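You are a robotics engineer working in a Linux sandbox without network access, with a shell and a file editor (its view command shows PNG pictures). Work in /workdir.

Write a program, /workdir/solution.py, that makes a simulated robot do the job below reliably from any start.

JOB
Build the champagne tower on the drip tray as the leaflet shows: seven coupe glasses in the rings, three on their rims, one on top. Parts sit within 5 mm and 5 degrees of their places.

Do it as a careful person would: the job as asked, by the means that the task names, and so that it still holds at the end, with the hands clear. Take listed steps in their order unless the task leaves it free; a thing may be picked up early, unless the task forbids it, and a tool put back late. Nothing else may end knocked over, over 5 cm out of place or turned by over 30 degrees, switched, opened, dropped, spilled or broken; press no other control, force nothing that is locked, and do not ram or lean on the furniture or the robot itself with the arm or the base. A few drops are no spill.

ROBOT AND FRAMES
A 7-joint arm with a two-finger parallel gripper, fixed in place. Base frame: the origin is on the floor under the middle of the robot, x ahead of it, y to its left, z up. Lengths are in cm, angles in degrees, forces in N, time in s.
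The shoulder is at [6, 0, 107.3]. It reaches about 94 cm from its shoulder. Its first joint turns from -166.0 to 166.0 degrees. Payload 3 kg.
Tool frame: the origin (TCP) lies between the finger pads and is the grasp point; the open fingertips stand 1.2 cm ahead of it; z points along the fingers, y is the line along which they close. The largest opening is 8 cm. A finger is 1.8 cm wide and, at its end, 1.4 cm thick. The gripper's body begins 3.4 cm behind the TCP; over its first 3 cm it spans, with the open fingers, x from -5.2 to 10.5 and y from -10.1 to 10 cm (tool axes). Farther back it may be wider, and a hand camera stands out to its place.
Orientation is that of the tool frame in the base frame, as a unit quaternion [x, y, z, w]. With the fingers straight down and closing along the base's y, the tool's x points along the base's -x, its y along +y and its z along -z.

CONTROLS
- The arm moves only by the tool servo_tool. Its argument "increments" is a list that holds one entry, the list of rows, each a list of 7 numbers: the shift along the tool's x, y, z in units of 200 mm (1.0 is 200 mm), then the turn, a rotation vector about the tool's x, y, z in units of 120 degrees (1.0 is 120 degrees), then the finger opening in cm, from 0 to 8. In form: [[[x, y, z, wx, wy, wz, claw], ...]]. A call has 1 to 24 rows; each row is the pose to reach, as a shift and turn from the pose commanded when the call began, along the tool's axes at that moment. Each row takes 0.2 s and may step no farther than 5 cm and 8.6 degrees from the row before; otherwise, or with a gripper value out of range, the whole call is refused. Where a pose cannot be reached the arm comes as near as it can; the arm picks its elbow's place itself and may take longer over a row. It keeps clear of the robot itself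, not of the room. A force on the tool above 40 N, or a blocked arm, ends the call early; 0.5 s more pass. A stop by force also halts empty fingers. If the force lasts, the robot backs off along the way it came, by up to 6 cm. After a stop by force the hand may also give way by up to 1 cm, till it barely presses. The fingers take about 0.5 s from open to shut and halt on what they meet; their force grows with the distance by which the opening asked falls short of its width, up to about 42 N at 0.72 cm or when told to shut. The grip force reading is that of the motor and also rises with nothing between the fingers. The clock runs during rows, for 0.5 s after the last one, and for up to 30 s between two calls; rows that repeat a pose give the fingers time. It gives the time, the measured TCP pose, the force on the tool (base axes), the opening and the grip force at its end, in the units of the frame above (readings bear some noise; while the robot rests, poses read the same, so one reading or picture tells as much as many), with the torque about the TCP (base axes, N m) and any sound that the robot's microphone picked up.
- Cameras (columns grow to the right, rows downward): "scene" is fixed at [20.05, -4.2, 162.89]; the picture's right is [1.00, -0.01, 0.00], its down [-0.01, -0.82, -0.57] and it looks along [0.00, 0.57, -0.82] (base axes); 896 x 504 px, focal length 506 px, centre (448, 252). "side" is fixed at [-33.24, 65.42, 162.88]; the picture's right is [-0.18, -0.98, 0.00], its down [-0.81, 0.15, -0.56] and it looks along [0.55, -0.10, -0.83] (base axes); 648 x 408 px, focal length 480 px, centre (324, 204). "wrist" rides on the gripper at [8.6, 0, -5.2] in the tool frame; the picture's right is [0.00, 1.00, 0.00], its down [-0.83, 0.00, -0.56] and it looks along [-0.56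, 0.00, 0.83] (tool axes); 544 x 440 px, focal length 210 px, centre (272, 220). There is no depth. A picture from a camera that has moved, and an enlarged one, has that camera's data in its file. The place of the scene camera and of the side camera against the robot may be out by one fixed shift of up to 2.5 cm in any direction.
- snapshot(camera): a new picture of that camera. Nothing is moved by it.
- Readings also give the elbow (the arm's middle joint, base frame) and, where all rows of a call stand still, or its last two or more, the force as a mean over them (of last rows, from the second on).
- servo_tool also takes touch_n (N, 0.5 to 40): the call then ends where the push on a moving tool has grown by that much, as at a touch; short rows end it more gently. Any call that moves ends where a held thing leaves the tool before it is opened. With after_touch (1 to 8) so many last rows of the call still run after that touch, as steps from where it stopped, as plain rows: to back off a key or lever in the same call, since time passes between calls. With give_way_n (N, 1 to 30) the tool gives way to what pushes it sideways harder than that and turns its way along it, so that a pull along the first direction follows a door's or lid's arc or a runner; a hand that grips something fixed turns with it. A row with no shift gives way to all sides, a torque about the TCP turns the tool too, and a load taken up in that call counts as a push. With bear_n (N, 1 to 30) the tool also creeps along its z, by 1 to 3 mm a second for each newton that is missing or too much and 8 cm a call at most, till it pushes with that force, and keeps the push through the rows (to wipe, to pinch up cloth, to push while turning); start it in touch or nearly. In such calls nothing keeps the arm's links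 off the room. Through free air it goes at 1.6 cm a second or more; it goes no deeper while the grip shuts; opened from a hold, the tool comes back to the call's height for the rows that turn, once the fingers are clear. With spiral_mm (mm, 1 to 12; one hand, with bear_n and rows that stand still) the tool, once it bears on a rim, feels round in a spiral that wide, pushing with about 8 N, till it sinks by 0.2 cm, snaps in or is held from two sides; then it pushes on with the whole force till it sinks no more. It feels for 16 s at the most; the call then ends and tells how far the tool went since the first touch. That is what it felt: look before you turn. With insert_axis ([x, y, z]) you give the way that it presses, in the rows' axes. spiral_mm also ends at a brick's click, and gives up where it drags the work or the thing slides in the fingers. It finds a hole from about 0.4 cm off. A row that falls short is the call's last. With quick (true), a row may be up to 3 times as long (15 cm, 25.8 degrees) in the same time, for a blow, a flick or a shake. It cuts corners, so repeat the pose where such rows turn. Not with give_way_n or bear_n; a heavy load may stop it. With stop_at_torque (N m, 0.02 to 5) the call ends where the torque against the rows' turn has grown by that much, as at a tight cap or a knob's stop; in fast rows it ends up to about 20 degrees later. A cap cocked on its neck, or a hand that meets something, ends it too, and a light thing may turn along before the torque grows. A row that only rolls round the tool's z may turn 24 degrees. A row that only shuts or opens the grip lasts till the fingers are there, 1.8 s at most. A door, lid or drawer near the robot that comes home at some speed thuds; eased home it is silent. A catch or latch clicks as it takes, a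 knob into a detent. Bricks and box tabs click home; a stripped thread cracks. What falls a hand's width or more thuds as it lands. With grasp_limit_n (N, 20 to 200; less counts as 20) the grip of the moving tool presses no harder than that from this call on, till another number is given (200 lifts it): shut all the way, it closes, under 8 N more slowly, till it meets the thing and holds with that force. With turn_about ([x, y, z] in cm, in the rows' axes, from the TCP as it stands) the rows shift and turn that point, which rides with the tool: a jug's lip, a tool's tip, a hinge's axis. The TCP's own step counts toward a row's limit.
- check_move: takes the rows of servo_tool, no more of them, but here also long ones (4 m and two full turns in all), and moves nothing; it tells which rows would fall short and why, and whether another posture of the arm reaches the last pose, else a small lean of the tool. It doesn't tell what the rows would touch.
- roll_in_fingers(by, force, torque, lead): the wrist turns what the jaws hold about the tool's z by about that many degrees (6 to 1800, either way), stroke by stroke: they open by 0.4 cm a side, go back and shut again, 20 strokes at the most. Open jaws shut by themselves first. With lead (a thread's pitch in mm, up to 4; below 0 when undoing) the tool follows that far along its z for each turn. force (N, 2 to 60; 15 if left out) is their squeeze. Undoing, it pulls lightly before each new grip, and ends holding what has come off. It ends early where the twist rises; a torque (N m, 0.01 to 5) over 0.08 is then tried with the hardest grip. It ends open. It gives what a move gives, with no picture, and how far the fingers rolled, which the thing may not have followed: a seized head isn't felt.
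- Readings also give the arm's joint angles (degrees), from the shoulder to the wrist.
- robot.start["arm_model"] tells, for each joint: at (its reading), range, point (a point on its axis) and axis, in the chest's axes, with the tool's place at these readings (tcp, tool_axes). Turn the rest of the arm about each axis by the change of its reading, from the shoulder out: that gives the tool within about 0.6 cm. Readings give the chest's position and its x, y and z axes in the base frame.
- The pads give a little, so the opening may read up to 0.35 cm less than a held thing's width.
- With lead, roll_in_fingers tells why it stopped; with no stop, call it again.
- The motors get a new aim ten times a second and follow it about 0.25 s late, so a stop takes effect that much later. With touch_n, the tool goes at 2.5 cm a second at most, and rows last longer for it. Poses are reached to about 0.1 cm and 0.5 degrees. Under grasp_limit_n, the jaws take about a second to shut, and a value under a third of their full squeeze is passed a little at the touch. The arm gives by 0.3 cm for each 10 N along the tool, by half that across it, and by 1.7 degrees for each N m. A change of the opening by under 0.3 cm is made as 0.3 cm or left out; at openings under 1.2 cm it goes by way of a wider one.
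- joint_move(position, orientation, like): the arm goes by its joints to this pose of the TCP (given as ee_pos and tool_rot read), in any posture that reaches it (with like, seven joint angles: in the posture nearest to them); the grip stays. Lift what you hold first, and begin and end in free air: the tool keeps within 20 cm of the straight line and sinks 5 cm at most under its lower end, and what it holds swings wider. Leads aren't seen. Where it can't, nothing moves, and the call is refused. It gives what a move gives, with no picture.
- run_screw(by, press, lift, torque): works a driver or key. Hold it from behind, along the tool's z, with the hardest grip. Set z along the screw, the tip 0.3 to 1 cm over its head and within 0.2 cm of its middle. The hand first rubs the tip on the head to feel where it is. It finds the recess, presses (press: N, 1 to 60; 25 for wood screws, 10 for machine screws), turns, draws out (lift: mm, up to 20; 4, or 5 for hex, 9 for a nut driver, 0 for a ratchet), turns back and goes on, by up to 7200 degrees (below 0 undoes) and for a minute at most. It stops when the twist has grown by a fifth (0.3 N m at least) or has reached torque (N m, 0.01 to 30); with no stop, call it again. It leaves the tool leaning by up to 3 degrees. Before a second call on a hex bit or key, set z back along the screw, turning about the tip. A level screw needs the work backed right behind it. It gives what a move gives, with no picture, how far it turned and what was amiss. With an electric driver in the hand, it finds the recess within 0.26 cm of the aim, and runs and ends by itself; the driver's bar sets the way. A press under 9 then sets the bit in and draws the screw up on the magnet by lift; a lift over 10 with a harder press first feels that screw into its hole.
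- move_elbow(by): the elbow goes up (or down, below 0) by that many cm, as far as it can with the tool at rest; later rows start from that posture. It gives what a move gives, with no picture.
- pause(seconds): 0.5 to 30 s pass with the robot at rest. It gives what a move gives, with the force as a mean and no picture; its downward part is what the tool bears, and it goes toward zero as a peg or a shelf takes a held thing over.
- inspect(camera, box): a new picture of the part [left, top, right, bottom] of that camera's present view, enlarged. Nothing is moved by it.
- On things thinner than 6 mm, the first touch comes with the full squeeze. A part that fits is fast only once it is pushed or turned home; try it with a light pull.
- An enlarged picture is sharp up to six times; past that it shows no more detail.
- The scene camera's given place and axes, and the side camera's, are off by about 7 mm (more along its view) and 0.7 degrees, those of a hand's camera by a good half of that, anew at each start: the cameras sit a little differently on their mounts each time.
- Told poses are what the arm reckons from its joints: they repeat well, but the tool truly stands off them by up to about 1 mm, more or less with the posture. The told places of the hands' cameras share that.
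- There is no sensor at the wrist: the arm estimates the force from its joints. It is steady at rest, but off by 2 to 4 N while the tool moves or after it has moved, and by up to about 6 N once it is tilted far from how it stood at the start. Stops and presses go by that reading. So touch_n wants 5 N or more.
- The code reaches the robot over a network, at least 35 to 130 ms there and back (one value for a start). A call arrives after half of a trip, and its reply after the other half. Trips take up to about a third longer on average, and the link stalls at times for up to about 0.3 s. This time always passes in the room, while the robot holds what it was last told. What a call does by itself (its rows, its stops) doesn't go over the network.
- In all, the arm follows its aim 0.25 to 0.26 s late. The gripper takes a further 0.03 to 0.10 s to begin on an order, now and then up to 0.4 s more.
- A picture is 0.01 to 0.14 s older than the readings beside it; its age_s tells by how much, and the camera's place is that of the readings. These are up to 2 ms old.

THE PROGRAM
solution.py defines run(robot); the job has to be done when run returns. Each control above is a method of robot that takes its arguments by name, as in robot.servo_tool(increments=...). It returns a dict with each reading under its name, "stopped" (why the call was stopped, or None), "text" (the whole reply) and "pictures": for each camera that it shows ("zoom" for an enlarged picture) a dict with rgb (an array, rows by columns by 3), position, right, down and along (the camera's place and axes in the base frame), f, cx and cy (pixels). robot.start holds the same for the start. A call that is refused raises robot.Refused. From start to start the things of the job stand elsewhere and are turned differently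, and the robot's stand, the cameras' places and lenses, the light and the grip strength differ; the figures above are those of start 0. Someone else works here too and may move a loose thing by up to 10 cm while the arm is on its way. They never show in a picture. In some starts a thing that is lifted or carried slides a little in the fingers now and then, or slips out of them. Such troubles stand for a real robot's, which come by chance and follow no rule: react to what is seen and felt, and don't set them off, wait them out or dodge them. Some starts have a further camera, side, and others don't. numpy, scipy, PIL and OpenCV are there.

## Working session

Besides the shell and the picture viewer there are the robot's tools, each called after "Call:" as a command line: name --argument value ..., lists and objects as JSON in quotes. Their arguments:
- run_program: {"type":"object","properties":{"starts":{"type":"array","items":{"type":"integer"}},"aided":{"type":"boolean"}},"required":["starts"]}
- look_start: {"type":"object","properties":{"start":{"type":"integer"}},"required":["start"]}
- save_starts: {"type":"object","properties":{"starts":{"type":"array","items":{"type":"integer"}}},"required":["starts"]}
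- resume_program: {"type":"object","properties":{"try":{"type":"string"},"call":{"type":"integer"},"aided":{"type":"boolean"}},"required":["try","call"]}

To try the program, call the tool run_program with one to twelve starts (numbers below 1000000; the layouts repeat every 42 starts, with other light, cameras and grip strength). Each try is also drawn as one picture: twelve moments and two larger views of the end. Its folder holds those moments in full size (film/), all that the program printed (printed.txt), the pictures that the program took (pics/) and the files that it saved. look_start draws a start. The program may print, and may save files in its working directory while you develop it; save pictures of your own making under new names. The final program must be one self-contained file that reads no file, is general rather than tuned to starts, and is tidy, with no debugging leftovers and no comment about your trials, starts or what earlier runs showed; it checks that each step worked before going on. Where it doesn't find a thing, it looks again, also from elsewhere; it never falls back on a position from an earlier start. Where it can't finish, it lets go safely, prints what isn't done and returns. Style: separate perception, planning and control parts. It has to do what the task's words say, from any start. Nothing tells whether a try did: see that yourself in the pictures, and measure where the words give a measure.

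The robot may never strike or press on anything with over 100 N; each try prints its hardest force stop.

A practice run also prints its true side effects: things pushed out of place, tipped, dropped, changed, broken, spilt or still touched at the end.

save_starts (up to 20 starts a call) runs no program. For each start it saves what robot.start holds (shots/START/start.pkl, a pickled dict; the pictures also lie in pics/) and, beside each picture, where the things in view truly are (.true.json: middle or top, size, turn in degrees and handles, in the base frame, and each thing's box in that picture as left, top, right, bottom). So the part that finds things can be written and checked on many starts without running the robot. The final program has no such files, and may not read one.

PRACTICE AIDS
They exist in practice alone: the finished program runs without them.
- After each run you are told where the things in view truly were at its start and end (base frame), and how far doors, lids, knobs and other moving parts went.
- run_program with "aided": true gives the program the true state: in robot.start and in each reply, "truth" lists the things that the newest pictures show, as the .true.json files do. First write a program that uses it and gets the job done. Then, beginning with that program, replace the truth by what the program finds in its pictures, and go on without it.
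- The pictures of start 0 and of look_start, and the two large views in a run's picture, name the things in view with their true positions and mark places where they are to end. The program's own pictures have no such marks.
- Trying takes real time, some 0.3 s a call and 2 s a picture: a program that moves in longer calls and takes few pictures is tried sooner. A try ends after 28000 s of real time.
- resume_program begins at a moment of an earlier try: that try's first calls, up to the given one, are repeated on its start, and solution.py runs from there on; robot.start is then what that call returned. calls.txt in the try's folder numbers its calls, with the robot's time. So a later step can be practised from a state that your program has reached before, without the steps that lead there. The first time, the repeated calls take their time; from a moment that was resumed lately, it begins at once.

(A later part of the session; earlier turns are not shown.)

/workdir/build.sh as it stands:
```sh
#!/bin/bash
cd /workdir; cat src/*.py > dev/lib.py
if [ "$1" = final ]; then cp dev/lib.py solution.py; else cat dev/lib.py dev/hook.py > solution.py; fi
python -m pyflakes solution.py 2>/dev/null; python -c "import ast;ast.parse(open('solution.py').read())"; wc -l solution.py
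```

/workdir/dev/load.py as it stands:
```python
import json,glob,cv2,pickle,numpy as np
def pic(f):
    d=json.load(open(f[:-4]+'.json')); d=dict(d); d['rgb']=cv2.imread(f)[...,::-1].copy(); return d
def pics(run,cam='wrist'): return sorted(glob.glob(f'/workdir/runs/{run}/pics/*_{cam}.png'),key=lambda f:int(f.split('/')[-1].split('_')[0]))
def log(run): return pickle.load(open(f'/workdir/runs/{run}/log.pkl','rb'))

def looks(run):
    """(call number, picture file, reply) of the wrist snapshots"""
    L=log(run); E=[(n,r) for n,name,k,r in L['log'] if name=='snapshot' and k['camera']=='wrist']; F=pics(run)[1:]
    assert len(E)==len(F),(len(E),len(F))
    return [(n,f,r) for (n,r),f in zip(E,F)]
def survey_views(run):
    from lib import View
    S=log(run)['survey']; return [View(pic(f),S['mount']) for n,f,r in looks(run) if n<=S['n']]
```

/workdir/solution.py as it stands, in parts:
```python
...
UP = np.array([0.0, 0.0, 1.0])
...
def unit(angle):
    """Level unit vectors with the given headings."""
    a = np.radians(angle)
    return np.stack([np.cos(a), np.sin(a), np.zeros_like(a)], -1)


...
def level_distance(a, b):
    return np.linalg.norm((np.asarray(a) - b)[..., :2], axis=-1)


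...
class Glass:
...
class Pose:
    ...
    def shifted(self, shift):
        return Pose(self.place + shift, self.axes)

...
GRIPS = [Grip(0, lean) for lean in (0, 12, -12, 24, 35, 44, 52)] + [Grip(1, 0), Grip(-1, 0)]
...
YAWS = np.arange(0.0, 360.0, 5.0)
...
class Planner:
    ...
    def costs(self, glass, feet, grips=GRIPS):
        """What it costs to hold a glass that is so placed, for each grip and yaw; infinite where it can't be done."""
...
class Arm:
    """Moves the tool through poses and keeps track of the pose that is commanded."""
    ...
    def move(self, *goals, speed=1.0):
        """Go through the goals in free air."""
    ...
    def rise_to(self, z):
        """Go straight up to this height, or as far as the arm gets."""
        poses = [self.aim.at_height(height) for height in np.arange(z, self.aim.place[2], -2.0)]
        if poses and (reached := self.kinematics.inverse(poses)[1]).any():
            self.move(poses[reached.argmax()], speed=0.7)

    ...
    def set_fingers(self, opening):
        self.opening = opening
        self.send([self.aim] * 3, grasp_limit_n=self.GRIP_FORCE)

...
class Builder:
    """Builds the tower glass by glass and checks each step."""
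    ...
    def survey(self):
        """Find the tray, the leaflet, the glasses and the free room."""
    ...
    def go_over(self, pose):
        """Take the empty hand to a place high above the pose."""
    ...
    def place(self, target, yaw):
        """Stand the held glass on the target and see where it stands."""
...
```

Call:
run_program --starts '[64,75,76,77,78,80,81]' --aided true

```text
start 64: the program ran to its end; ended at 523 s after 317 calls; force stops 0; side effects: none; picture: runs/027_start64/film.png
truly, at the start (base frame, cm): drip tray middle [36.1, 52.3, 74.9], turned -45.0 degrees; coupe glass middle [20.9, 68.0, 78.4], turned -59.0 degrees; coupe glass middle [25.6, 35.2, 78.4], turned 69.0 degrees; coupe glass middle [16.3, 56.5, 78.4], turned -45.0 degrees; coupe glass middle [43.6, 21.0, 78.4], turned -35.0 degrees; coupe glass middle [29.5, 73.5, 78.4], turned 136.0 degrees; coupe glass middle [56.3, 45.2, 78.4], turned -65.0 degrees; coupe glass middle [8.9, 63.4, 78.4], turned -111.0 degrees; coupe glass middle [49.4, 35.2, 78.4], turned 75.0 degrees; coupe glass middle [22.9, 84.2, 78.4], turned -154.0 degrees; coupe glass middle [67.7, 40.2, 78.4], turned 32.0 degrees; coupe glass middle [16.7, 46.1, 78.4], turned -49.0 degrees; heart balloon middle [61.1, 9.6, 84.5], turned -57.0 degrees; round balloon middle [60.7, 24.1, 85.2], turned -43.0 degrees; star balloon middle [73.7, 28.4, 88.6], turned -50.0 degrees; stand hub middle [67.5, 0.4, 76.9], turned -35.0 degrees
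truly, at the end (base frame, cm): drip tray middle [36.1, 52.3, 74.9], turned -45.0 degrees; coupe glass middle [36.0, 52.3, 96.5], turned -79.0 degrees; coupe glass middle [28.7, 50.4, 78.9], turned 74.0 degrees; coupe glass middle [40.3, 51.1, 87.7], turned -70.0 degrees; coupe glass middle [43.4, 54.3, 78.9], turned -10.0 degrees; coupe glass middle [33.0, 49.2, 87.7], turned 126.0 degrees; coupe glass middle [38.0, 59.7, 78.9], turned -46.0 degrees; coupe glass middle [30.6, 57.7, 78.9], turned -131.0 degrees; coupe glass middle [34.0, 44.9, 78.9], turned 93.0 degrees; coupe glass middle [36.0, 52.2, 78.9], turned -174.0 degrees; coupe glass middle [41.6, 46.8, 78.9], turned -106.0 degrees; coupe glass middle [34.9, 56.6, 87.7], turned -64.0 degrees; tower leaflet middle [53.6, 72.2, 87.3], turned -45.0 degrees
truly, parts that move: pink favor box inner wall turns from 90 (shut) to 0 (open) degrees: -0 at the start, -0 to -0 on the way, -0 at the end; pink favor box wall top turns from 90 (shut) to 0 (open) degrees: -0 at the start, -0 to -0 on the way, -0 at the end; pink favor box right front ear turns from 90 (shut) to 0 (open) degrees: -0 at the start, -0 to -0 on the way, -0 at the end; pink favor box front wall turns from 90 (shut) to 0 (open) degrees: -0 at the start, -0 to -0 on the way, -0 at the end; pink favor box left front ear turns from 90 (shut) to 0 (open) degrees: -0 at the start, -0 to -0 on the way, -0 at the end
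The tower stands.

start 75: the program ran to its end; ended at 521 s after 320 calls; force stops 0; side effects: none; picture: runs/027_start75/film.png
truly, at the start (base frame, cm): drip tray middle [21.9, 52.3, 74.9], turned -45.0 degrees; coupe glass middle [7.3, 64.8, 78.4], turned -47.0 degrees; coupe glass middle [34.4, 33.3, 78.4], turned -49.0 degrees; coupe glass middle [-1.5, 58.3, 78.4], turned -13.0 degrees; coupe glass middle [25.1, 27.5, 78.4], turned -90.0 degrees; coupe glass middle [15.7, 70.8, 78.4], turned -45.0 degrees; coupe glass middle [41.1, 46.8, 78.4], turned -45.0 degrees; coupe glass middle [-13.1, 61.5, 78.4], turned -49.0 degrees; coupe glass middle [36.6, 20.4, 78.4], turned 164.0 degrees; coupe glass middle [20.6, 84.8, 78.4], turned 112.0 degrees; coupe glass middle [49.5, 40.5, 78.4], turned -173.0 degrees; coupe glass middle [1.9, 45.3, 78.4], turned -46.0 degrees
truly, at the end (base frame, cm): drip tray middle [21.9, 52.3, 74.9], turned -45.0 degrees; coupe glass middle [16.6, 57.7, 78.9], turned -56.0 degrees; coupe glass middle [14.5, 50.3, 78.9], turned -19.0 degrees; coupe glass middle [29.2, 54.3, 78.9], turned -43.0 degrees; coupe glass middle [20.8, 56.5, 87.7], turned -70.0 degrees; coupe glass middle [27.4, 47.0, 78.9], turned -61.0 degrees; coupe glass middle [23.8, 59.7, 78.9], turned -25.0 degrees; coupe glass middle [19.9, 44.9, 78.9], turned -84.0 degrees; coupe glass middle [21.8, 52.2, 96.5], turned -156.0 degrees; coupe glass middle [22.0, 52.3, 78.9], turned 102.0 degrees; coupe glass middle [18.7, 49.3, 87.7], turned -133.0 degrees; coupe glass middle [26.1, 51.0, 87.7], turned -66.0 degrees; tower leaflet middle [44.3, 69.1, 87.3], turned -44.0 degrees
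truly, parts that move: pink favor box inner wall turns from 90 (shut) to 0 (open) degrees: -0 at the start, -0 to -0 on the way, -0 at the end; pink favor box wall top turns from 90 (shut) to 0 (open) degrees: -0 at the start, -0 to -0 on the way, -0 at the end; pink favor box right front ear turns from 90 (shut) to 0 (open) degrees: -0 at the start, -0 to -0 on the way, -0 at the end; pink favor box front wall turns from 90 (shut) to 0 (open) degrees: -0 at the start, -0 to -0 on the way, -0 at the end; pink favor box left front ear turns from 90 (shut) to 0 (open) degrees: -0 at the start, -0 to -0 on the way, -0 at the end
The tower stands.

start 76: the program ran to its end; ended at 537 s after 326 calls; force stops 0; side effects: none; picture: runs/027_start76/film.png
truly, at the start (base frame, cm): drip tray middle [32.5, 55.9, 74.9], turned -45.0 degrees; coupe glass middle [19.5, 41.7, 78.4], turned 63.0 degrees; coupe glass middle [46.6, 39.8, 78.4], turned 175.0 degrees; coupe glass middle [13.9, 61.4, 78.4], turned -45.0 degrees; coupe glass middle [39.1, 29.6, 78.4], turned -174.0 degrees; coupe glass middle [26.3, 76.4, 78.4], turned -40.0 degrees; coupe glass middle [51.7, 50.4, 78.4], turned -45.0 degrees; coupe glass middle [10.5, 72.6, 78.4], turned 113.0 degrees; coupe glass middle [47.5, 21.4, 78.4], turned -111.0 degrees; coupe glass middle [13.9, 84.0, 78.4], turned -53.0 degrees; coupe glass middle [63.9, 57.6, 78.4], turned -2.0 degrees; coupe glass middle [0.4, 63.4, 78.4], turned -62.0 degrees; truffle pack middle [3.5, 78.5, 74.9], turned 41.0 degrees; pink favor box left front ear middle [-15.5, 83.3, 74.1], turned to -0.0 degrees (shut 90.0, open 0.0)
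truly, at the end (base frame, cm): drip tray middle [32.5, 55.9, 74.9], turned -45.0 degrees; coupe glass middle [36.9, 54.7, 87.7], turned 53.0 degrees; coupe glass middle [31.4, 60.1, 87.7], turned -161.0 degrees; coupe glass middle [30.7, 48.5, 78.9], turned -64.0 degrees; coupe glass middle [29.4, 52.7, 87.7], turned -145.0 degrees; coupe glass middle [32.4, 55.8, 96.5], turned -50.0 degrees; coupe glass middle [25.2, 53.9, 78.9], turned -25.0 degrees; coupe glass middle [27.2, 61.2, 78.9], turned 98.0 degrees; coupe glass middle [37.9, 50.5, 78.9], turned -20.0 degrees; coupe glass middle [39.9, 57.9, 78.9], turned 77.0 degrees; coupe glass middle [32.6, 55.8, 78.9], turned 18.0 degrees; coupe glass middle [34.4, 63.3, 78.9], turned -92.0 degrees
truly, parts that move: pink favor box left front ear turns from 90 (shut) to 0 (open) degrees: -0 at the start, -0 to -0 on the way, -0 at the end; pink favor box inner wall turns from 90 (shut) to 0 (open) degrees: -0 at the start, -0 to -0 on the way, -0 at the end; pink favor box wall top turns from 90 (shut) to 0 (open) degrees: -0 at the start, -0 to -0 on the way, -0 at the end; pink favor box front wall turns from 90 (shut) to 0 (open) degrees: -0 at the start, -0 to -0 on the way, -0 at the end; pink favor box right front ear turns from 90 (shut) to 0 (open) degrees: -0 at the start, -0 to -0 on the way, -0 at the end
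The tower stands.

start 77: the program ran to its end; ended at 581 s after 390 calls; force stops 0; side effects: none; picture: runs/027_start77/film.png
truly, at the start (base frame, cm): drip tray middle [60.8, 27.6, 74.9], turned -45.0 degrees; coupe glass middle [41.5, 45.5, 78.4], turned -120.0 degrees; coupe glass middle [76.7, 9.0, 78.4], turned -52.0 degrees; coupe glass middle [41.0, 31.8, 78.4], turned -45.0 degrees; coupe glass middle [65.3, 6.8, 78.4], turned -42.0 degrees; coupe glass middle [53.5, 48.3, 78.4], turned -52.0 degrees; coupe glass middle [81.0, 20.6, 78.4], turned -58.0 degrees; coupe glass middle [30.4, 35.7, 78.4], turned 21.0 degrees; coupe glass middle [71.1, -1.9, 78.4], turned 34.0 degrees; coupe glass middle [57.9, 64.5, 78.4], turned -40.0 degrees; coupe glass middle [88.8, 12.9, 78.4], turned -74.0 degrees; coupe glass middle [45.9, 15.4, 78.4], turned -23.0 degrees; pink favor box left front ear middle [12.8, 55.1, 74.1], turned to -0.0 degrees (shut 90.0, open 0.0); pink favor box inner wall middle [25.6, 58.5, 74.1], turned to -0.0 degrees (shut 90.0, open 0.0); pink favor box wall top middle [23.4, 60.7, 74.1], turned to -0.0 degrees (shut 90.0, open 0.0); truffle pack middle [31.8, 50.2, 74.9], turned 41.0 degrees
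truly, at the end (base frame, cm): drip tray middle [60.8, 27.6, 74.9], turned -45.0 degrees; coupe glass middle [59.5, 31.7, 87.7], turned -139.0 degrees; coupe glass middle [60.7, 27.5, 78.9], turned -32.0 degrees; coupe glass middle [60.7, 27.6, 96.5], turned -60.0 degrees; coupe glass middle [62.7, 34.9, 78.9], turned -17.0 degrees; coupe glass middle [57.6, 24.5, 87.7], turned -71.0 degrees; coupe glass middle [68.1, 29.6, 78.9], turned -48.0 degrees; coupe glass middle [55.3, 32.9, 78.9], turned 0.0 degrees; coupe glass middle [53.3, 25.6, 78.9], turned 71.0 degrees; coupe glass middle [58.7, 20.2, 78.9], turned -73.0 degrees; coupe glass middle [66.1, 22.1, 78.9], turned -14.0 degrees; coupe glass middle [64.9, 26.4, 87.7], turned -18.0 degrees; tower leaflet middle [79.7, 44.0, 87.3], turned -45.0 degrees
truly, parts that move: pink favor box left front ear turns from 90 (shut) to 0 (open) degrees: -0 at the start, -0 to -0 on the way, -0 at the end; pink favor box inner wall turns from 90 (shut) to 0 (open) degrees: -0 at the start, -0 to -0 on the way, -0 at the end; pink favor box wall top turns from 90 (shut) to 0 (open) degrees: -0 at the start, -0 to -0 on the way, -0 at the end; pink favor box right front ear turns from 90 (shut) to 0 (open) degrees: -0 at the start, -0 to -0 on the way, -0 at the end; pink favor box front wall turns from 90 (shut) to 0 (open) degrees: -0 at the start, -0 to -0 on the way, -0 at the end
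Looking round again: the fingers did not close on the glass.
The tower stands.

start 78: the program ran to its end; ended at 571 s after 390 calls; force stops 0; side effects: none; picture: runs/027_start78/film.png
truly, at the start (base frame, cm): drip tray middle [36.1, 45.3, 74.9], turned -45.0 degrees; coupe glass middle [19.9, 55.2, 78.4], turned -49.0 degrees; coupe glass middle [52.8, 27.5, 78.4], turned -107.0 degrees; coupe glass middle [9.1, 44.5, 78.4], turned 79.0 degrees; coupe glass middle [34.9, 21.0, 78.4], turned -60.0 degrees; coupe glass middle [24.4, 65.1, 78.4], turned -55.0 degrees; coupe glass middle [55.8, 39.3, 78.4], turned -48.0 degrees; coupe glass middle [11.1, 58.2, 78.4], turned -45.0 degrees; coupe glass middle [51.5, 12.2, 78.4], turned -117.0 degrees; coupe glass middle [21.3, 80.0, 78.4], turned 156.0 degrees; coupe glass middle [69.4, 35.6, 78.4], turned -171.0 degrees; coupe glass middle [23.6, 26.3, 78.4], turned 16.0 degrees; truffle pack middle [7.1, 67.9, 74.9], turned 41.0 degrees; pink favor box left front ear middle [-11.9, 72.7, 74.1], turned to -0.0 degrees (shut 90.0, open 0.0)
truly, at the end (base frame, cm): drip tray middle [36.1, 45.3, 74.9], turned -45.0 degrees; coupe glass middle [34.9, 49.4, 87.7], turned -63.0 degrees; coupe glass middle [32.9, 42.1, 87.7], turned -65.0 degrees; coupe glass middle [28.8, 43.3, 78.9], turned 54.0 degrees; coupe glass middle [40.3, 44.0, 87.7], turned -45.0 degrees; coupe glass middle [34.1, 37.9, 78.9], turned -74.0 degrees; coupe glass middle [38.1, 52.6, 78.9], turned -28.0 degrees; coupe glass middle [30.9, 50.7, 78.9], turned -65.0 degrees; coupe glass middle [43.3, 47.2, 78.9], turned -77.0 degrees; coupe glass middle [41.5, 39.8, 78.9], turned -154.0 degrees; coupe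 glass middle [36.0, 45.2, 96.5], turned -141.0 degrees; coupe glass middle [36.1, 45.2, 78.9], turned 16.0 degrees; tower leaflet middle [52.4, 65.9, 87.3], turned -42.0 degrees
truly, parts that move: pink favor box left front ear turns from 90 (shut) to 0 (open) degrees: -0 at the start, -0 to -0 on the way, -0 at the end; pink favor box inner wall turns from 90 (shut) to 0 (open) degrees: -0 at the start, -0 to -0 on the way, -0 at the end; pink favor box wall top turns from 90 (shut) to 0 (open) degrees: -0 at the start, -0 to -0 on the way, -0 at the end; pink favor box right front ear turns from 90 (shut) to 0 (open) degrees: -0 at the start, -0 to -0 on the way, -0 at the end; pink favor box front wall turns from 90 (shut) to 0 (open) degrees: -0 at the start, -0 to -0 on the way, -0 at the end
Looking round again: the glass has slipped out of the fingers.
The tower stands.

start 80: the program ran to its end; ended at 1551 s after 1196 calls; force stops 0; side effects: coupe broken; picture: runs/027_start80/film.png
truly, at the start (base frame, cm): drip tray middle [62.5, 16.5, 74.9], turned -90.0 degrees; coupe glass middle [43.9, 47.1, 78.4], turned 170.0 degrees; coupe glass middle [61.5, -5.5, 78.4], turned -95.0 degrees; coupe glass middle [43.8, 8.9, 78.4], turned 85.0 degrees; coupe glass middle [50.0, -1.0, 78.4], turned -88.0 degrees; coupe glass middle [70.8, 35.5, 78.4], turned -100.0 degrees; coupe glass middle [72.1, -1.6, 78.4], turned -83.0 degrees; coupe glass middle [54.4, 36.3, 78.4], turned 61.0 degrees; coupe glass middle [51.5, -15.8, 78.4], turned -85.0 degrees; coupe glass middle [78.4, 48.8, 78.4], turned 24.0 degrees; coupe glass middle [72.3, -12.9, 78.4], turned -101.0 degrees; coupe glass middle [43.2, 30.0, 78.4], turned 9.0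 degrees; truffle pack middle [58.0, 53.0, 74.9], turned -4.0 degrees
truly, at the end (base frame, cm): drip tray middle [62.5, 16.5, 74.9], turned -90.0 degrees; coupe glass middle [64.6, 12.7, 87.7], turned 130.0 degrees; coupe glass middle [56.0, 12.7, 78.9], turned -75.0 degrees; coupe glass middle [-911.3, 319.9, -6004.2], turned 24.0 degrees; coupe glass middle [69.1, 20.3, 78.9], turned -68.0 degrees; coupe glass middle [62.6, 24.1, 78.9], turned -106.0 degrees; coupe glass middle [58.1, 16.5, 87.7], turned -59.0 degrees; coupe glass middle [56.0, 20.3, 78.9], turned 46.0 degrees; coupe glass middle [62.4, 16.5, 78.9], turned -49.0 degrees; coupe glass middle [69.2, 12.7, 78.9], turned 169.0 degrees; coupe glass middle [62.5, 8.8, 78.9], turned -11.0 degrees; coupe glass middle [64.7, 20.3, 87.7], turned -11.0 degrees
truly, parts that move: pink favor box inner wall turns from 90 (shut) to 0 (open) degrees: -0 at the start, -0 to -0 on the way, -0 at the end; pink favor box right front ear turns from 90 (shut) to 0 (open) degrees: -0 at the start, -0 to -0 on the way, -0 at the end; pink favor box wall top turns from 90 (shut) to 0 (open) degrees: -0 at the start, -0 to -0 on the way, -0 at the end; pink favor box front wall turns from 90 (shut) to 0 (open) degrees: -0 at the start, -0 to -0 on the way, -0 at the end; pink favor box left front ear turns from 90 (shut) to 0 (open) degrees: -0 at the start, -0 to -0 on the way, -0 at the end
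Looking round again: the glass has slipped out of the fingers.
Looking round again: no glass can be brought to the next place.
Looking round again: no glass can be brought to the next place.
Looking round again: no glass can be brought to the next place.
Looking round again: no glass can be brought to the next place.
Looking round again: no glass can be brought to the next place.
Not done: no glass can be brought to the next place; 10 of 11 glasses stand in the tower.

start 81: the program ran to its end; ended at 1588 s after 1228 calls; force stops 0; side effects: coupe broken; picture: runs/027_start81/film.png
truly, at the start (base frame, cm): drip tray middle [32.5, 41.7, 74.9], turned -45.0 degrees; coupe glass middle [17.3, 56.7, 78.4], turned -42.0 degrees; coupe glass middle [40.7, 19.9, 78.4], turned 141.0 degrees; coupe glass middle [4.5, 40.9, 78.4], turned -82.0 degrees; coupe glass middle [33.1, 13.8, 78.4], turned 129.0 degrees; coupe glass middle [26.5, 61.3, 78.4], turned -48.0 degrees; coupe glass middle [52.0, 34.2, 78.4], turned -45.0 degrees; coupe glass middle [7.8, 53.9, 78.4], turned -47.0 degrees; coupe glass middle [47.6, 8.2, 78.4], turned 25.0 degrees; coupe glass middle [14.2, 72.0, 78.4], turned -22.0 degrees; coupe glass middle [65.7, 36.0, 78.4], turned -152.0 degrees; coupe glass middle [17.3, 28.7, 78.4], turned 130.0 degrees; truffle pack middle [3.5, 64.3, 74.9], turned 41.0 degrees; pink favor box left front ear middle [-15.5, 69.2, 74.1], turned to -0.0 degrees (shut 90.0, open 0.0); pink favor box inner wall middle [-2.7, 72.7, 74.1], turned to -0.0 degrees (shut 90.0, open 0.0); pink favor box wall top middle [-4.9, 74.9, 74.1], turned to -0.0 degrees (shut 90.0, open 0.0)
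truly, at the end (base frame, cm): drip tray middle [32.5, 41.7, 74.9], turned -45.0 degrees; coupe glass middle [27.2, 47.0, 78.9], turned -56.0 degrees; coupe glass middle [25.2, 39.7, 78.9], turned 177.0 degrees; coupe glass middle [-872.1, -434.8, -5998.5], turned -57.0 degrees; coupe glass middle [30.6, 34.3, 78.9], turned 158.0 degrees; coupe glass middle [36.7, 40.4, 87.7], turned -63.0 degrees; coupe glass middle [39.8, 43.6, 78.9], turned -30.0 degrees; coupe glass middle [34.4, 49.0, 78.9], turned -76.0 degrees; coupe glass middle [29.3, 38.5, 87.7], turned 75.0 degrees; coupe glass middle [38.0, 36.4, 78.9], turned -57.0 degrees; coupe glass middle [31.4, 46.0, 87.7], turned -122.0 degrees; coupe glass middle [32.5, 41.6, 78.9], turned 121.0 degrees; heart balloon middle [57.6, -1.0, 84.5], turned -57.0 degrees; round balloon middle [57.2, 13.5, 85.2], turned -43.0 degrees; star balloon middle [70.2, 17.8, 88.6], turned -50.0 degrees; stand hub middle [64.0, -10.3, 76.9], turned -35.0 degrees
truly, parts that move: pink favor box left front ear turns from 90 (shut) to 0 (open) degrees: -0 at the start, -0 to -0 on the way, -0 at the end; pink favor box inner wall turns from 90 (shut) to 0 (open) degrees: -0 at the start, -0 to -0 on the way, -0 at the end; pink favor box wall top turns from 90 (shut) to 0 (open) degrees: -0 at the start, -0 to -0 on the way, -0 at the end; pink favor box right front ear turns from 90 (shut) to 0 (open) degrees: -0 at the start, -0 to -0 on the way, -0 at the end; pink favor box front wall turns from 90 (shut) to 0 (open) degrees: -0 at the start, -0 to -0 on the way, -0 at the end
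Looking round again: the glass has slipped out of the fingers.
Looking round again: no glass can be brought to the next place.
Looking round again: no glass can be brought to the next place.
Looking round again: no glass can be brought to the next place.
Looking round again: no glass can be brought to the next place.
Looking round again: no glass can be brought to the next place.
Not done: no glass can be brought to the next place; 10 of 11 glasses stand in the tower.
```

```bash
cd /workdir; cat > dev/slips.py <<'E'
import sys,glob; sys.path.insert(0,'/workdir/dev')
from load import *
from lib import *
np.set_printoptions(precision=1,suppress=True,linewidth=220)
nl=0;ns=0
for d in sorted(glob.glob('/workdir/runs/0[1-9]*')):
    run=d.split('/')[-1]
    if run<(sys.argv[1] if len(sys.argv)>1 else '012'): continue
    try: L=log(run)['log']
    except: continue
    grip=None
    for i,(n,name,k,r) in enumerate(L):
        if name=='servo_tool' and 'grasp_limit_n' in k and k['increments'][0][0][6] in(6.0,0.0): grip=r; nl+=1
        if 'left the tool' in (r.get('stopped') or ''):
            ns+=1; p=np.array(r['ee_pos']); g=np.array(grip['ee_pos'])
            before={tuple(np.round(t['centre'])) for _,_,_,q in L[max(0,i-25):i] for t in q.get('truth') or [] if t['name']=='coupe glass'}
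            after=[t for _,_,_,q in L[i:i+70] for t in q.get('truth') or [] if t['name']=='coupe glass']
            new=[t for t in after if np.hypot(*(np.array(t['centre'])-g)[:2])<25 and (tuple(np.round(t['centre'])) not in before or np.hypot(*(np.array(t['centre'])-g)[:2])<4)]
            t=min(new,key=lambda t:np.hypot(*(np.array(t['centre'])-g)[:2])) if new else None
            lean=np.degrees(np.arccos(-Rotation.from_quat(grip['tool_rot']).as_matrix()[2,2]))
            print(run,n,'w %.1f lean %.0f'%(grip['grip_width'],lean),'grip',g,'moved',p-g,'dt %.1f'%(r['clock']-grip['clock']),r['stopped'][11:17],'/',len(k['increments'][0]),'thud' if 'thud' in r['text'] else '','->',t and (np.array(t['centre'])-g,t['tilt']))
print(nl,'lifts',ns,'slips')
E
python dev/slips.py
```

```text
014_start15 200 w 0.4 lean 7 grip [39.1 46.1 82.3] moved [0.  0.  8.6] dt 1.6 row 5: / 24  -> (array([-0.2, -0.1, -3.9]), 0)
014_start24 137 w 7.2 lean 1 grip [12.1 69.7 82. ] moved [0. 0. 7.] dt 1.4 row 5: / 21  -> (array([ 0.2, -0.1, -3.6]), 0)
014_start24 426 w 7.2 lean 0 grip [50.2 41.5 82.1] moved [-0.  -0.1  9.1] dt 1.4 row 5: / 11  -> (array([-0. , -0. , -3.6]), 1)
017_start53 226 w 7.2 lean 0 grip [-1.8 53.1 82.1] moved [-0.  -0.   8.2] dt 1.5 row 6: / 8  -> (array([ 3.7,  6.4, -3.9]), 70)
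018_start53 220 w 7.2 lean 29 grip [13.4 66.6 78.4] moved [ 3.1 -1.7  7.3] dt 3.5 row 15 / 18  -> (array([ 2.6, -1.4, -0. ]), 0)
018_start53 317 w 7.2 lean 0 grip [15.9 65.3 82.1] moved [ 0. -0.  8.] dt 1.5 row 5: / 22  -> (array([ 0.1, -0.1, -3.7]), 0)
018_start53 1360 w 7.2 lean 0 grip [15.5 64.6 82. ] moved [ 15.9 -18.2  13.5] dt 9.9 row 9: / 10  -> (array([ 15.8, -18.4,   5.7]), 0)
025_start62 140 w 7.2 lean 0 grip [38.3 22.8 82. ] moved [-0.  -0.   9.2] dt 1.5 row 6: / 22  -> (array([-0. ,  0. , -3.6]), 0)
025_start62 328 w 7.2 lean 0 grip [48.7 44.4 82.1] moved [-0.  -0.1 17.3] dt 2.4 row 9: / 11 thud -> (array([-6.6, -1.6, -3.9]), 70)
026_start64 76 w 7.0 lean 24 grip [22.8 84.1 81.9] moved [-0.  -0.   8.1] dt 1.6 row 5: / 7  -> (array([ 0.6,  0.8, -3.5]), 0)
026_start64 257 w 7.1 lean 0 grip [16.2 56.4 81.9] moved [-0.  -0.1  9.5] dt 1.7 row 6: / 16  -> (array([ 7.5, -1.8, -4.2]), 79)
026_start64 373 w 0.4 lean 7 grip [46.  35.7 82.3] moved [-0.  -0.1  6.9] dt 1.6 row 5: / 18  -> (array([ 0.2, -0.1, -3.9]), 0)
026_start71 456 w 7.2 lean 0 grip [60. 42. 82.] moved [-0.   0.   9.1] dt 1.5 row 5: / 11  -> (array([-0.2,  0.1, -3.3]), 4)
027_start78 262 w 7.1 lean 0 grip [52.7 27.6 82. ] moved [ 0.1 -0.   6.1] dt 1.4 row 4: / 11  -> (array([ 0.2,  0.1, -3.6]), 0)
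027_start80 144 w 7.2 lean 0 grip [43.8  9.  82. ] moved [-0.1 -0.  10. ] dt 1.7 row 6: / 22  -> (array([-16.4,   7.6, -45.5]), 45)
027_start81 143 w 7.1 lean 0 grip [ 4.5 40.9 82.1] moved [-0.  -0.  11.5] dt 2.2 row 7: / 7 thud -> (array([ 8.8, -1.8, -4.8]), 85)
652 lifts 16 slips
```

View /workdir/runs/027_start80/film.png

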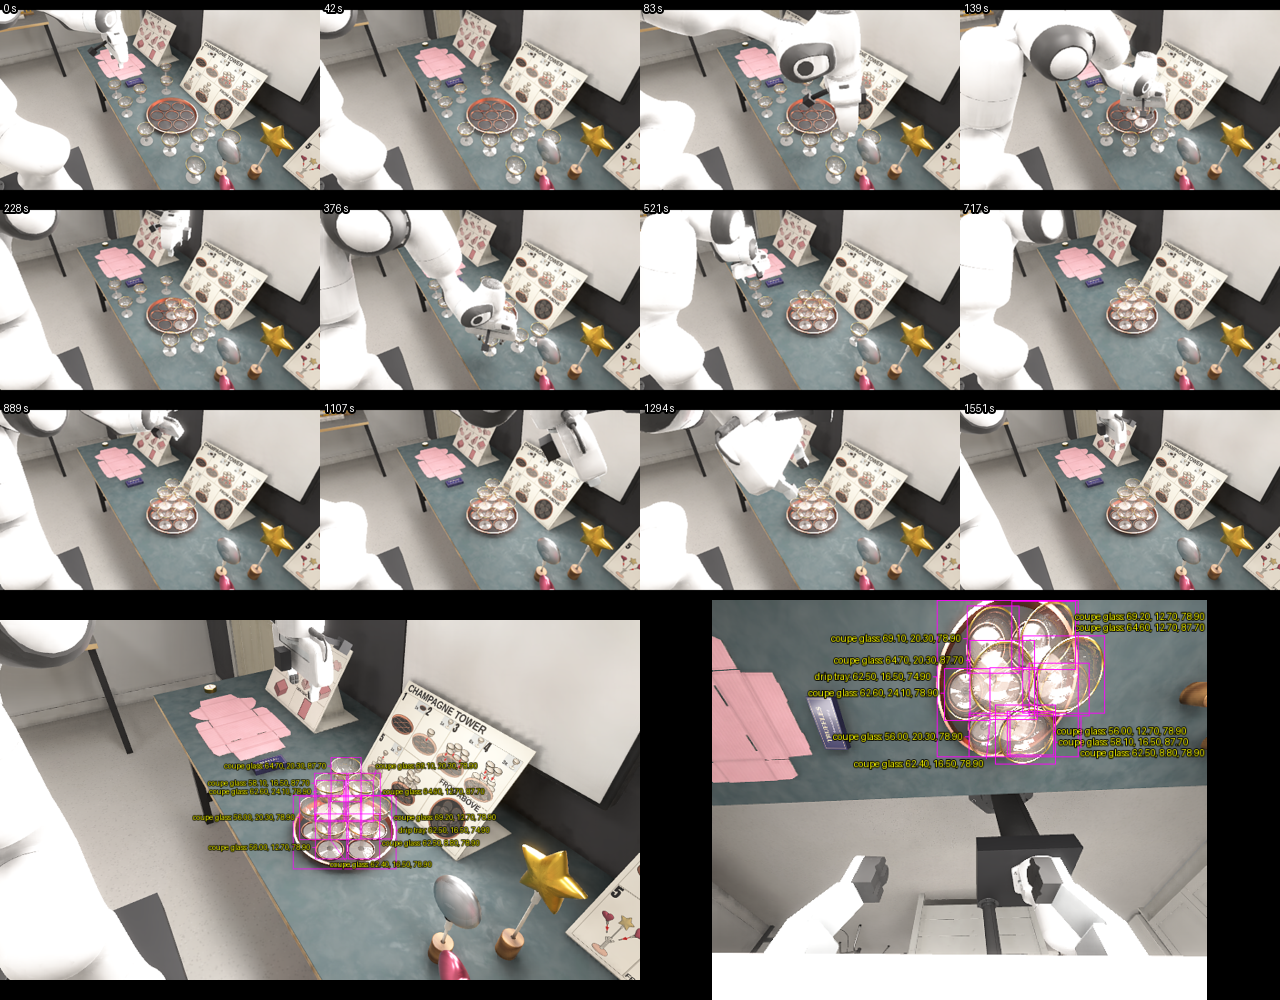

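```bash
cd /workdir && python - <<'E'
import glob,re,numpy as np
np.set_printoptions(precision=2,suppress=True,linewidth=220)
D=[]
for d in sorted(glob.glob('runs/01[47]_*')+glob.glob('runs/02[5-7]_*')):
    T=open(d+'/dev.txt').read().split('\n'); slip=any('slipped' in l for l in T); first=False
    for l in T:
        if '  grip' in l: first=True; w=float(l.split()[2])
        if '  held d' in l:
            v=np.array(re.search(r'held d \[([^\]]*)\]',l).group(1).split(),float); tilt=float(l.split('tilt ')[1].split()[0])
            D.append((slip,first,w>3,*v,tilt)); first=False
            if np.linalg.norm(v)>0.25 or tilt>2: print(d[5:],slip,l[:120])
D=np.array(D)
for s in(0,1):
    m=(D[:,0]==s)&(D[:,1]==1); print(s,m.sum(),np.percentile(D[m,5],[0,5,50,95,100]),np.percentile(D[m,6],[50,95,100]))
E
sed -n '/^\[14[0-9]\]/p' runs/027_start81/dev.txt | cut -c1-200; python - <<'E'
import sys; sys.path.insert(0,'/workdir/dev')
from load import *
for run,a in(('027_start81',141),('027_start80',142)):
    L=log(run)['log']; g=np.array([r for n,_,_,r in L if n==a+1][0]['ee_pos'])
    last=None
    for n,name,k,r in L:
        if a<=n<a+40:
            G=[(t['centre'],t['tilt']) for t in r.get('truth') or [] if t['name']=='coupe glass' and (t['tilt']>3 or abs(t['centre'][2]-78.6)>0.5)]
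            if G!=last or 'thud' in r['text']: print(run,n,name,r.get('clock'),r.get('ee_pos'),r.get('grip_width'),G,[l for l in r['text'].split('\n') if 'heard' in l])
            last=G
E
```

```text
014_start15 False [103]   held d [-0.09 -0.29  0.13] tilt 1.8 sup 0.58 err [-0.07  0.11  0.07] tilt 2 w 7.11
027_start76 False [267]   held d [ 0.21  0.19 -0.04] tilt 2.1 sup 0.65 err [ 0.22  0.23 -0.  ] tilt 1 w 7.02
027_start76 False [270]   held d [-0.18 -0.2   0.1 ] tilt 1.4 sup 0.67 err [0.13 0.1  0.07] tilt 2 w 7.02
027_start80 True [341]   held d [-0.08  0.05 -0.66] tilt 0.6 sup 0.57 err [-0.05 -0.02 -0.1 ] tilt 0 w 0.2
0 331 [-0.18 -0.11 -0.04  0.05  0.13] [0.4 0.9 2.1]
1 74 [-0.66 -0.09 -0.03  0.05  0.11] [0.4  0.93 1.4 ]
[142]   grip 7.14 20.5 [86.1, 9.2, 5.3, 154.1, -3.8, 16.8, 5.2]
[143] stop: stopped in row 7: the held thing left the tool; the commanded pose is now the measured one [4.47, 40.82, 93.58] [-0.6, 0.0, 0.4] 6.0
[143] text: heard: thud
[143] TROUBLE in place the glass has slipped out of the fingers
027_start81 141 servo_tool 197.9 [4.51, 40.88, 82.06] 8.02 [] []
027_start81 143 servo_tool 201.4 [4.47, 40.82, 93.58] 6.0 [([13.3, 39.1, 77.3], 85)] ['heard: thud']
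027_start81 144 servo_tool 202.8 [4.48, 40.82, 93.58] 8.02 [([17.5, 24.1, 76.7], 75)] []
027_start81 145 servo_tool 204.5 [4.46, 40.81, 98.07] 8.02 [([15.2, 25.8, 75.4], 53)] []
027_start81 146 servo_tool 206.7 [4.45, 40.79, 112.09] 8.02 [([14.8, 25.8, 75.2], 50)] []
027_start81 147 servo_tool 210.4 [32.53, 41.68, 112.02] 8.02 [([11.2, 24.5, 71.7], 18)] []
027_start81 149 inspect None None None [([11.2, 24.5, 71.6], 19)] []
027_start81 150 servo_tool 214.5 [32.53, 41.72, 112.07] 8.02 [([-872.1, -434.8, -5998.5], 70)] ['heard: crash']
027_start80 142 servo_tool 214.1 [43.81, 9.03, 81.97] 8.0 [] []
027_start80 144 servo_tool 217.7 [43.74, 8.99, 91.96] 6.0 [([27.4, 16.6, 36.5], 45)] []
027_start80 145 servo_tool 219.1 [43.74, 8.99, 91.96] 8.0 [([-911.3, 319.9, -6004.2], 162)] ['heard: crash']
```

```bash
cd /workdir && rm -rf dev/src_027 && cp -r src dev/src_027 && cat > dev/exp_grip.py <<'E'

# ======== experiment: how secure are different holds ========
def run(robot):
    np.set_printoptions(precision=2,suppress=True,linewidth=200)
    b=Builder(robot); b.survey(); arm=b.arm; P=b.planner; out=open('grip.txt','w'); n=0
    def glasses(): return [t for t in arm.reading['truth'] if t['name']=='coupe glass']
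    def near(p): return min(glasses(),key=lambda t:np.linalg.norm(np.array(t['centre'])-p))
    order=sorted(b.loose,key=lambda f:P.costs(Glass(f),b.feet,GRIPS[:1]).min()+0.1*abs((f-b.tray.centre)@unit(P.leaflet.yaw)-2))
    for foot in order[:9]:
        c=P.costs(Glass(foot),b.feet,GRIPS[:1])[0]
        if np.isinf(c.min()): continue
        yaw=YAWS[c.argmin()]; f0=foot
        try: b.go_over(GRIPS[0].pose(Glass(foot),yaw).shifted(6*UP))
        except Trouble: continue
        while n<N:
            t=near(foot+4.4*UP)
            if t['tilt']>6 or level_distance(t['centre'],f0)>4: break
            foot=np.array([*t['centre'][:2],foot[2]]); name,depth,force,closing=VAR[n%len(VAR)]; n+=1
            pose=GRIPS[0].pose(Glass(foot),yaw).shifted((0.8-depth)*UP); Arm.GRIP_FORCE=force
            try:
                arm.move(pose.shifted(5*UP),pose,speed=0.5); arm.set_fingers(closing); w=arm.width; F=arm.reading['grasp_force']
                arm.move(pose.shifted(13*UP),speed=0.5); t=near(foot+17*UP); d=np.array(t['centre'])-foot-17.4*UP
                if np.linalg.norm(d)>0.3 or t['tilt']>2: print(n,name,'SLID',d,t['tilt'],file=out,flush=True)
                else: print(n,name,'ok',w,F,file=out,flush=True)
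                arm.move(pose.shifted(-min(d[2],0)*UP),speed=0.4)
            except Slip:
                z=arm.pose.place[2]-pose.place[2]; arm.set_fingers(8.); t=near(foot+4.4*UP)
                print(n,name,'OUT at %.1f'%z,np.array(t['centre'])-foot-4.4*UP,t['tilt'],file=out,flush=True); continue
            except Trouble as e: print(n,name,'trouble',e,file=out,flush=True); arm.set_fingers(8.); break
            arm.set_fingers(8.)
        arm.rise_to(foot[2]+30)
        if n>=N: break
E
./build.sh final && (echo "N=120; VAR=[('shallow',0.8,22,6.),('deep',2.4,22,6.),('deepfirm',2.4,40,6.)]"; cat dev/exp_grip.py) >> solution.py
```

```text
1699 solution.py
```

Call:
run_program --starts '[62,64]' --aided true

```text
start 62: the program ran to its end; ended at 1307 s after 677 calls; force stops 1, the hardest at 40 N; side effects: none; picture: runs/028_start62/film.png
truly, at the start (base frame, cm): drip tray middle [57.5, 16.5, 74.9], turned -90.0 degrees; coupe glass middle [57.6, 36.6, 78.4], turned -94.0 degrees; coupe glass middle [58.2, -3.4, 78.4], turned -90.0 degrees; coupe glass middle [38.0, 41.9, 78.4], turned -133.0 degrees; coupe glass middle [37.0, 6.0, 78.4], turned -130.0 degrees; coupe glass middle [67.0, 33.9, 78.4], turned -90.0 degrees; coupe glass middle [67.3, -4.2, 78.4], turned -93.0 degrees; coupe glass middle [48.6, 44.4, 78.4], turned -94.0 degrees; coupe glass middle [43.7, -11.0, 78.4], turned -31.0 degrees; coupe glass middle [76.7, 39.2, 78.4], turned -88.0 degrees; coupe glass middle [67.5, -15.0, 78.4], turned 80.0 degrees; coupe glass middle [38.2, 22.8, 78.4], turned 164.0 degrees; round balloon middle [55.0, -20.9, 85.2], turned -88.0 degrees; heart balloon middle [45.0, -31.4, 84.5], turned -102.0 degrees; star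 balloon middle [67.2, -27.0, 88.6], turned -95.0 degrees; tower leaflet middle [85.1, 5.3, 87.3], turned -89.0 degrees
truly, at the end (base frame, cm): drip tray middle [57.5, 16.5, 74.9], turned -90.0 degrees; coupe glass middle [57.8, 36.9, 78.4], turned -89.0 degrees; coupe glass middle [61.4, 4.8, 77.5], turned -172.0 degrees; coupe glass middle [38.0, 41.9, 78.4], turned -133.0 degrees; coupe glass middle [37.0, 6.0, 78.4], turned -130.0 degrees; coupe glass middle [67.0, 33.9, 78.4], turned -90.0 degrees; coupe glass middle [67.4, -3.9, 78.4], turned -101.0 degrees; coupe glass middle [48.6, 44.4, 78.4], turned -94.0 degrees; coupe glass middle [43.7, -11.0, 78.4], turned -31.0 degrees; coupe glass middle [76.7, 39.2, 78.4], turned -88.0 degrees; coupe glass middle [67.5, -15.0, 78.4], turned 80.0 degrees; coupe glass middle [38.2, 22.8, 78.4], turned 164.0 degrees; truffle pack middle [53.0, 53.0, 74.9], turned -4.0 degrees; pink favor box inner wall middle [54.5, 63.3, 74.1], turned to -0.0 degrees (shut 90.0, open 0.0); pink favor box wall top middle [54.5, 66.4, 74.1], turned to -0.0 degrees (shut 90.0, open 0.0); pink favor box front wall middle [54.5, 69.6, 74.1], turned to -0.0 degrees (shut 90.0, open 0.0)
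truly, parts that move: pink favor box inner wall turns from 90 (shut) to 0 (open) degrees: -0 at the start, -0 to -0 on the way, -0 at the end; pink favor box right front ear turns from 90 (shut) to 0 (open) degrees: -0 at the start, -0 to -0 on the way, -0 at the end; pink favor box wall top turns from 90 (shut) to 0 (open) degrees: -0 at the start, -0 to -0 on the way, -0 at the end; pink favor box front wall turns from 90 (shut) to 0 (open) degrees: -0 at the start, -0 to -0 on the way, -0 at the end; pink favor box left front ear turns from 90 (shut) to 0 (open) degrees: -0 at the start, -0 to -0 on the way, -0 at the end

start 64: the program ran to its end; ended at 1364 s after 674 calls; force stops 0; side effects: none; picture: runs/028_start64/film.png
truly, at the start (base frame, cm): drip tray middle [36.1, 52.3, 74.9], turned -45.0 degrees; coupe glass middle [20.9, 68.0, 78.4], turned -59.0 degrees; coupe glass middle [25.6, 35.2, 78.4], turned 69.0 degrees; coupe glass middle [16.3, 56.5, 78.4], turned -45.0 degrees; coupe glass middle [43.6, 21.0, 78.4], turned -35.0 degrees; coupe glass middle [29.5, 73.5, 78.4], turned 136.0 degrees; coupe glass middle [56.3, 45.2, 78.4], turned -65.0 degrees; coupe glass middle [8.9, 63.4, 78.4], turned -111.0 degrees; coupe glass middle [49.4, 35.2, 78.4], turned 75.0 degrees; coupe glass middle [22.9, 84.2, 78.4], turned -154.0 degrees; coupe glass middle [67.7, 40.2, 78.4], turned 32.0 degrees; coupe glass middle [16.7, 46.1, 78.4], turned -49.0 degrees; heart balloon middle [61.1, 9.6, 84.5], turned -57.0 degrees; round balloon middle [60.7, 24.1, 85.2], turned -43.0 degrees; star balloon middle [73.7, 28.4, 88.6], turned -50.0 degrees; stand hub middle [67.5, 0.4, 76.9], turned -35.0 degrees
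truly, at the end (base frame, cm): drip tray middle [36.1, 52.3, 74.9], turned -45.0 degrees; coupe glass middle [22.5, 77.4, 77.2], turned -25.0 degrees; coupe glass middle [25.6, 35.2, 78.4], turned 69.0 degrees; coupe glass middle [16.3, 56.5, 78.4], turned -45.0 degrees; coupe glass middle [43.6, 21.0, 78.4], turned -35.0 degrees; coupe glass middle [29.5, 73.5, 78.4], turned 136.0 degrees; coupe glass middle [56.3, 45.2, 78.4], turned -65.0 degrees; coupe glass middle [8.9, 63.4, 78.4], turned -111.0 degrees; coupe glass middle [49.7, 35.1, 78.4], turned 70.0 degrees; coupe glass middle [23.0, 85.1, 78.4], turned -153.0 degrees; coupe glass middle [67.7, 40.2, 78.4], turned 32.0 degrees; coupe glass middle [16.7, 46.1, 78.4], turned -49.0 degrees; round balloon middle [60.7, 24.1, 85.2], turned -43.0 degrees; star balloon middle [73.7, 28.4, 88.6], turned -50.0 degrees; heart balloon middle [61.1, 9.6, 84.5], turned -57.0 degrees; tower leaflet middle [53.6, 72.2, 87.3], turned -45.0 degrees
truly, parts that move: pink favor box inner wall turns from 90 (shut) to 0 (open) degrees: -0 at the start, -0 to -0 on the way, -0 at the end; pink favor box wall top turns from 90 (shut) to 0 (open) degrees: -0 at the start, -0 to -0 on the way, -0 at the end; pink favor box right front ear turns from 90 (shut) to 0 (open) degrees: -0 at the start, -0 to -0 on the way, -0 at the end; pink favor box front wall turns from 90 (shut) to 0 (open) degrees: -0 at the start, -0 to -0 on the way, -0 at the end; pink favor box left front ear turns from 90 (shut) to 0 (open) degrees: -0 at the start, -0 to -0 on the way, -0 at the end
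```

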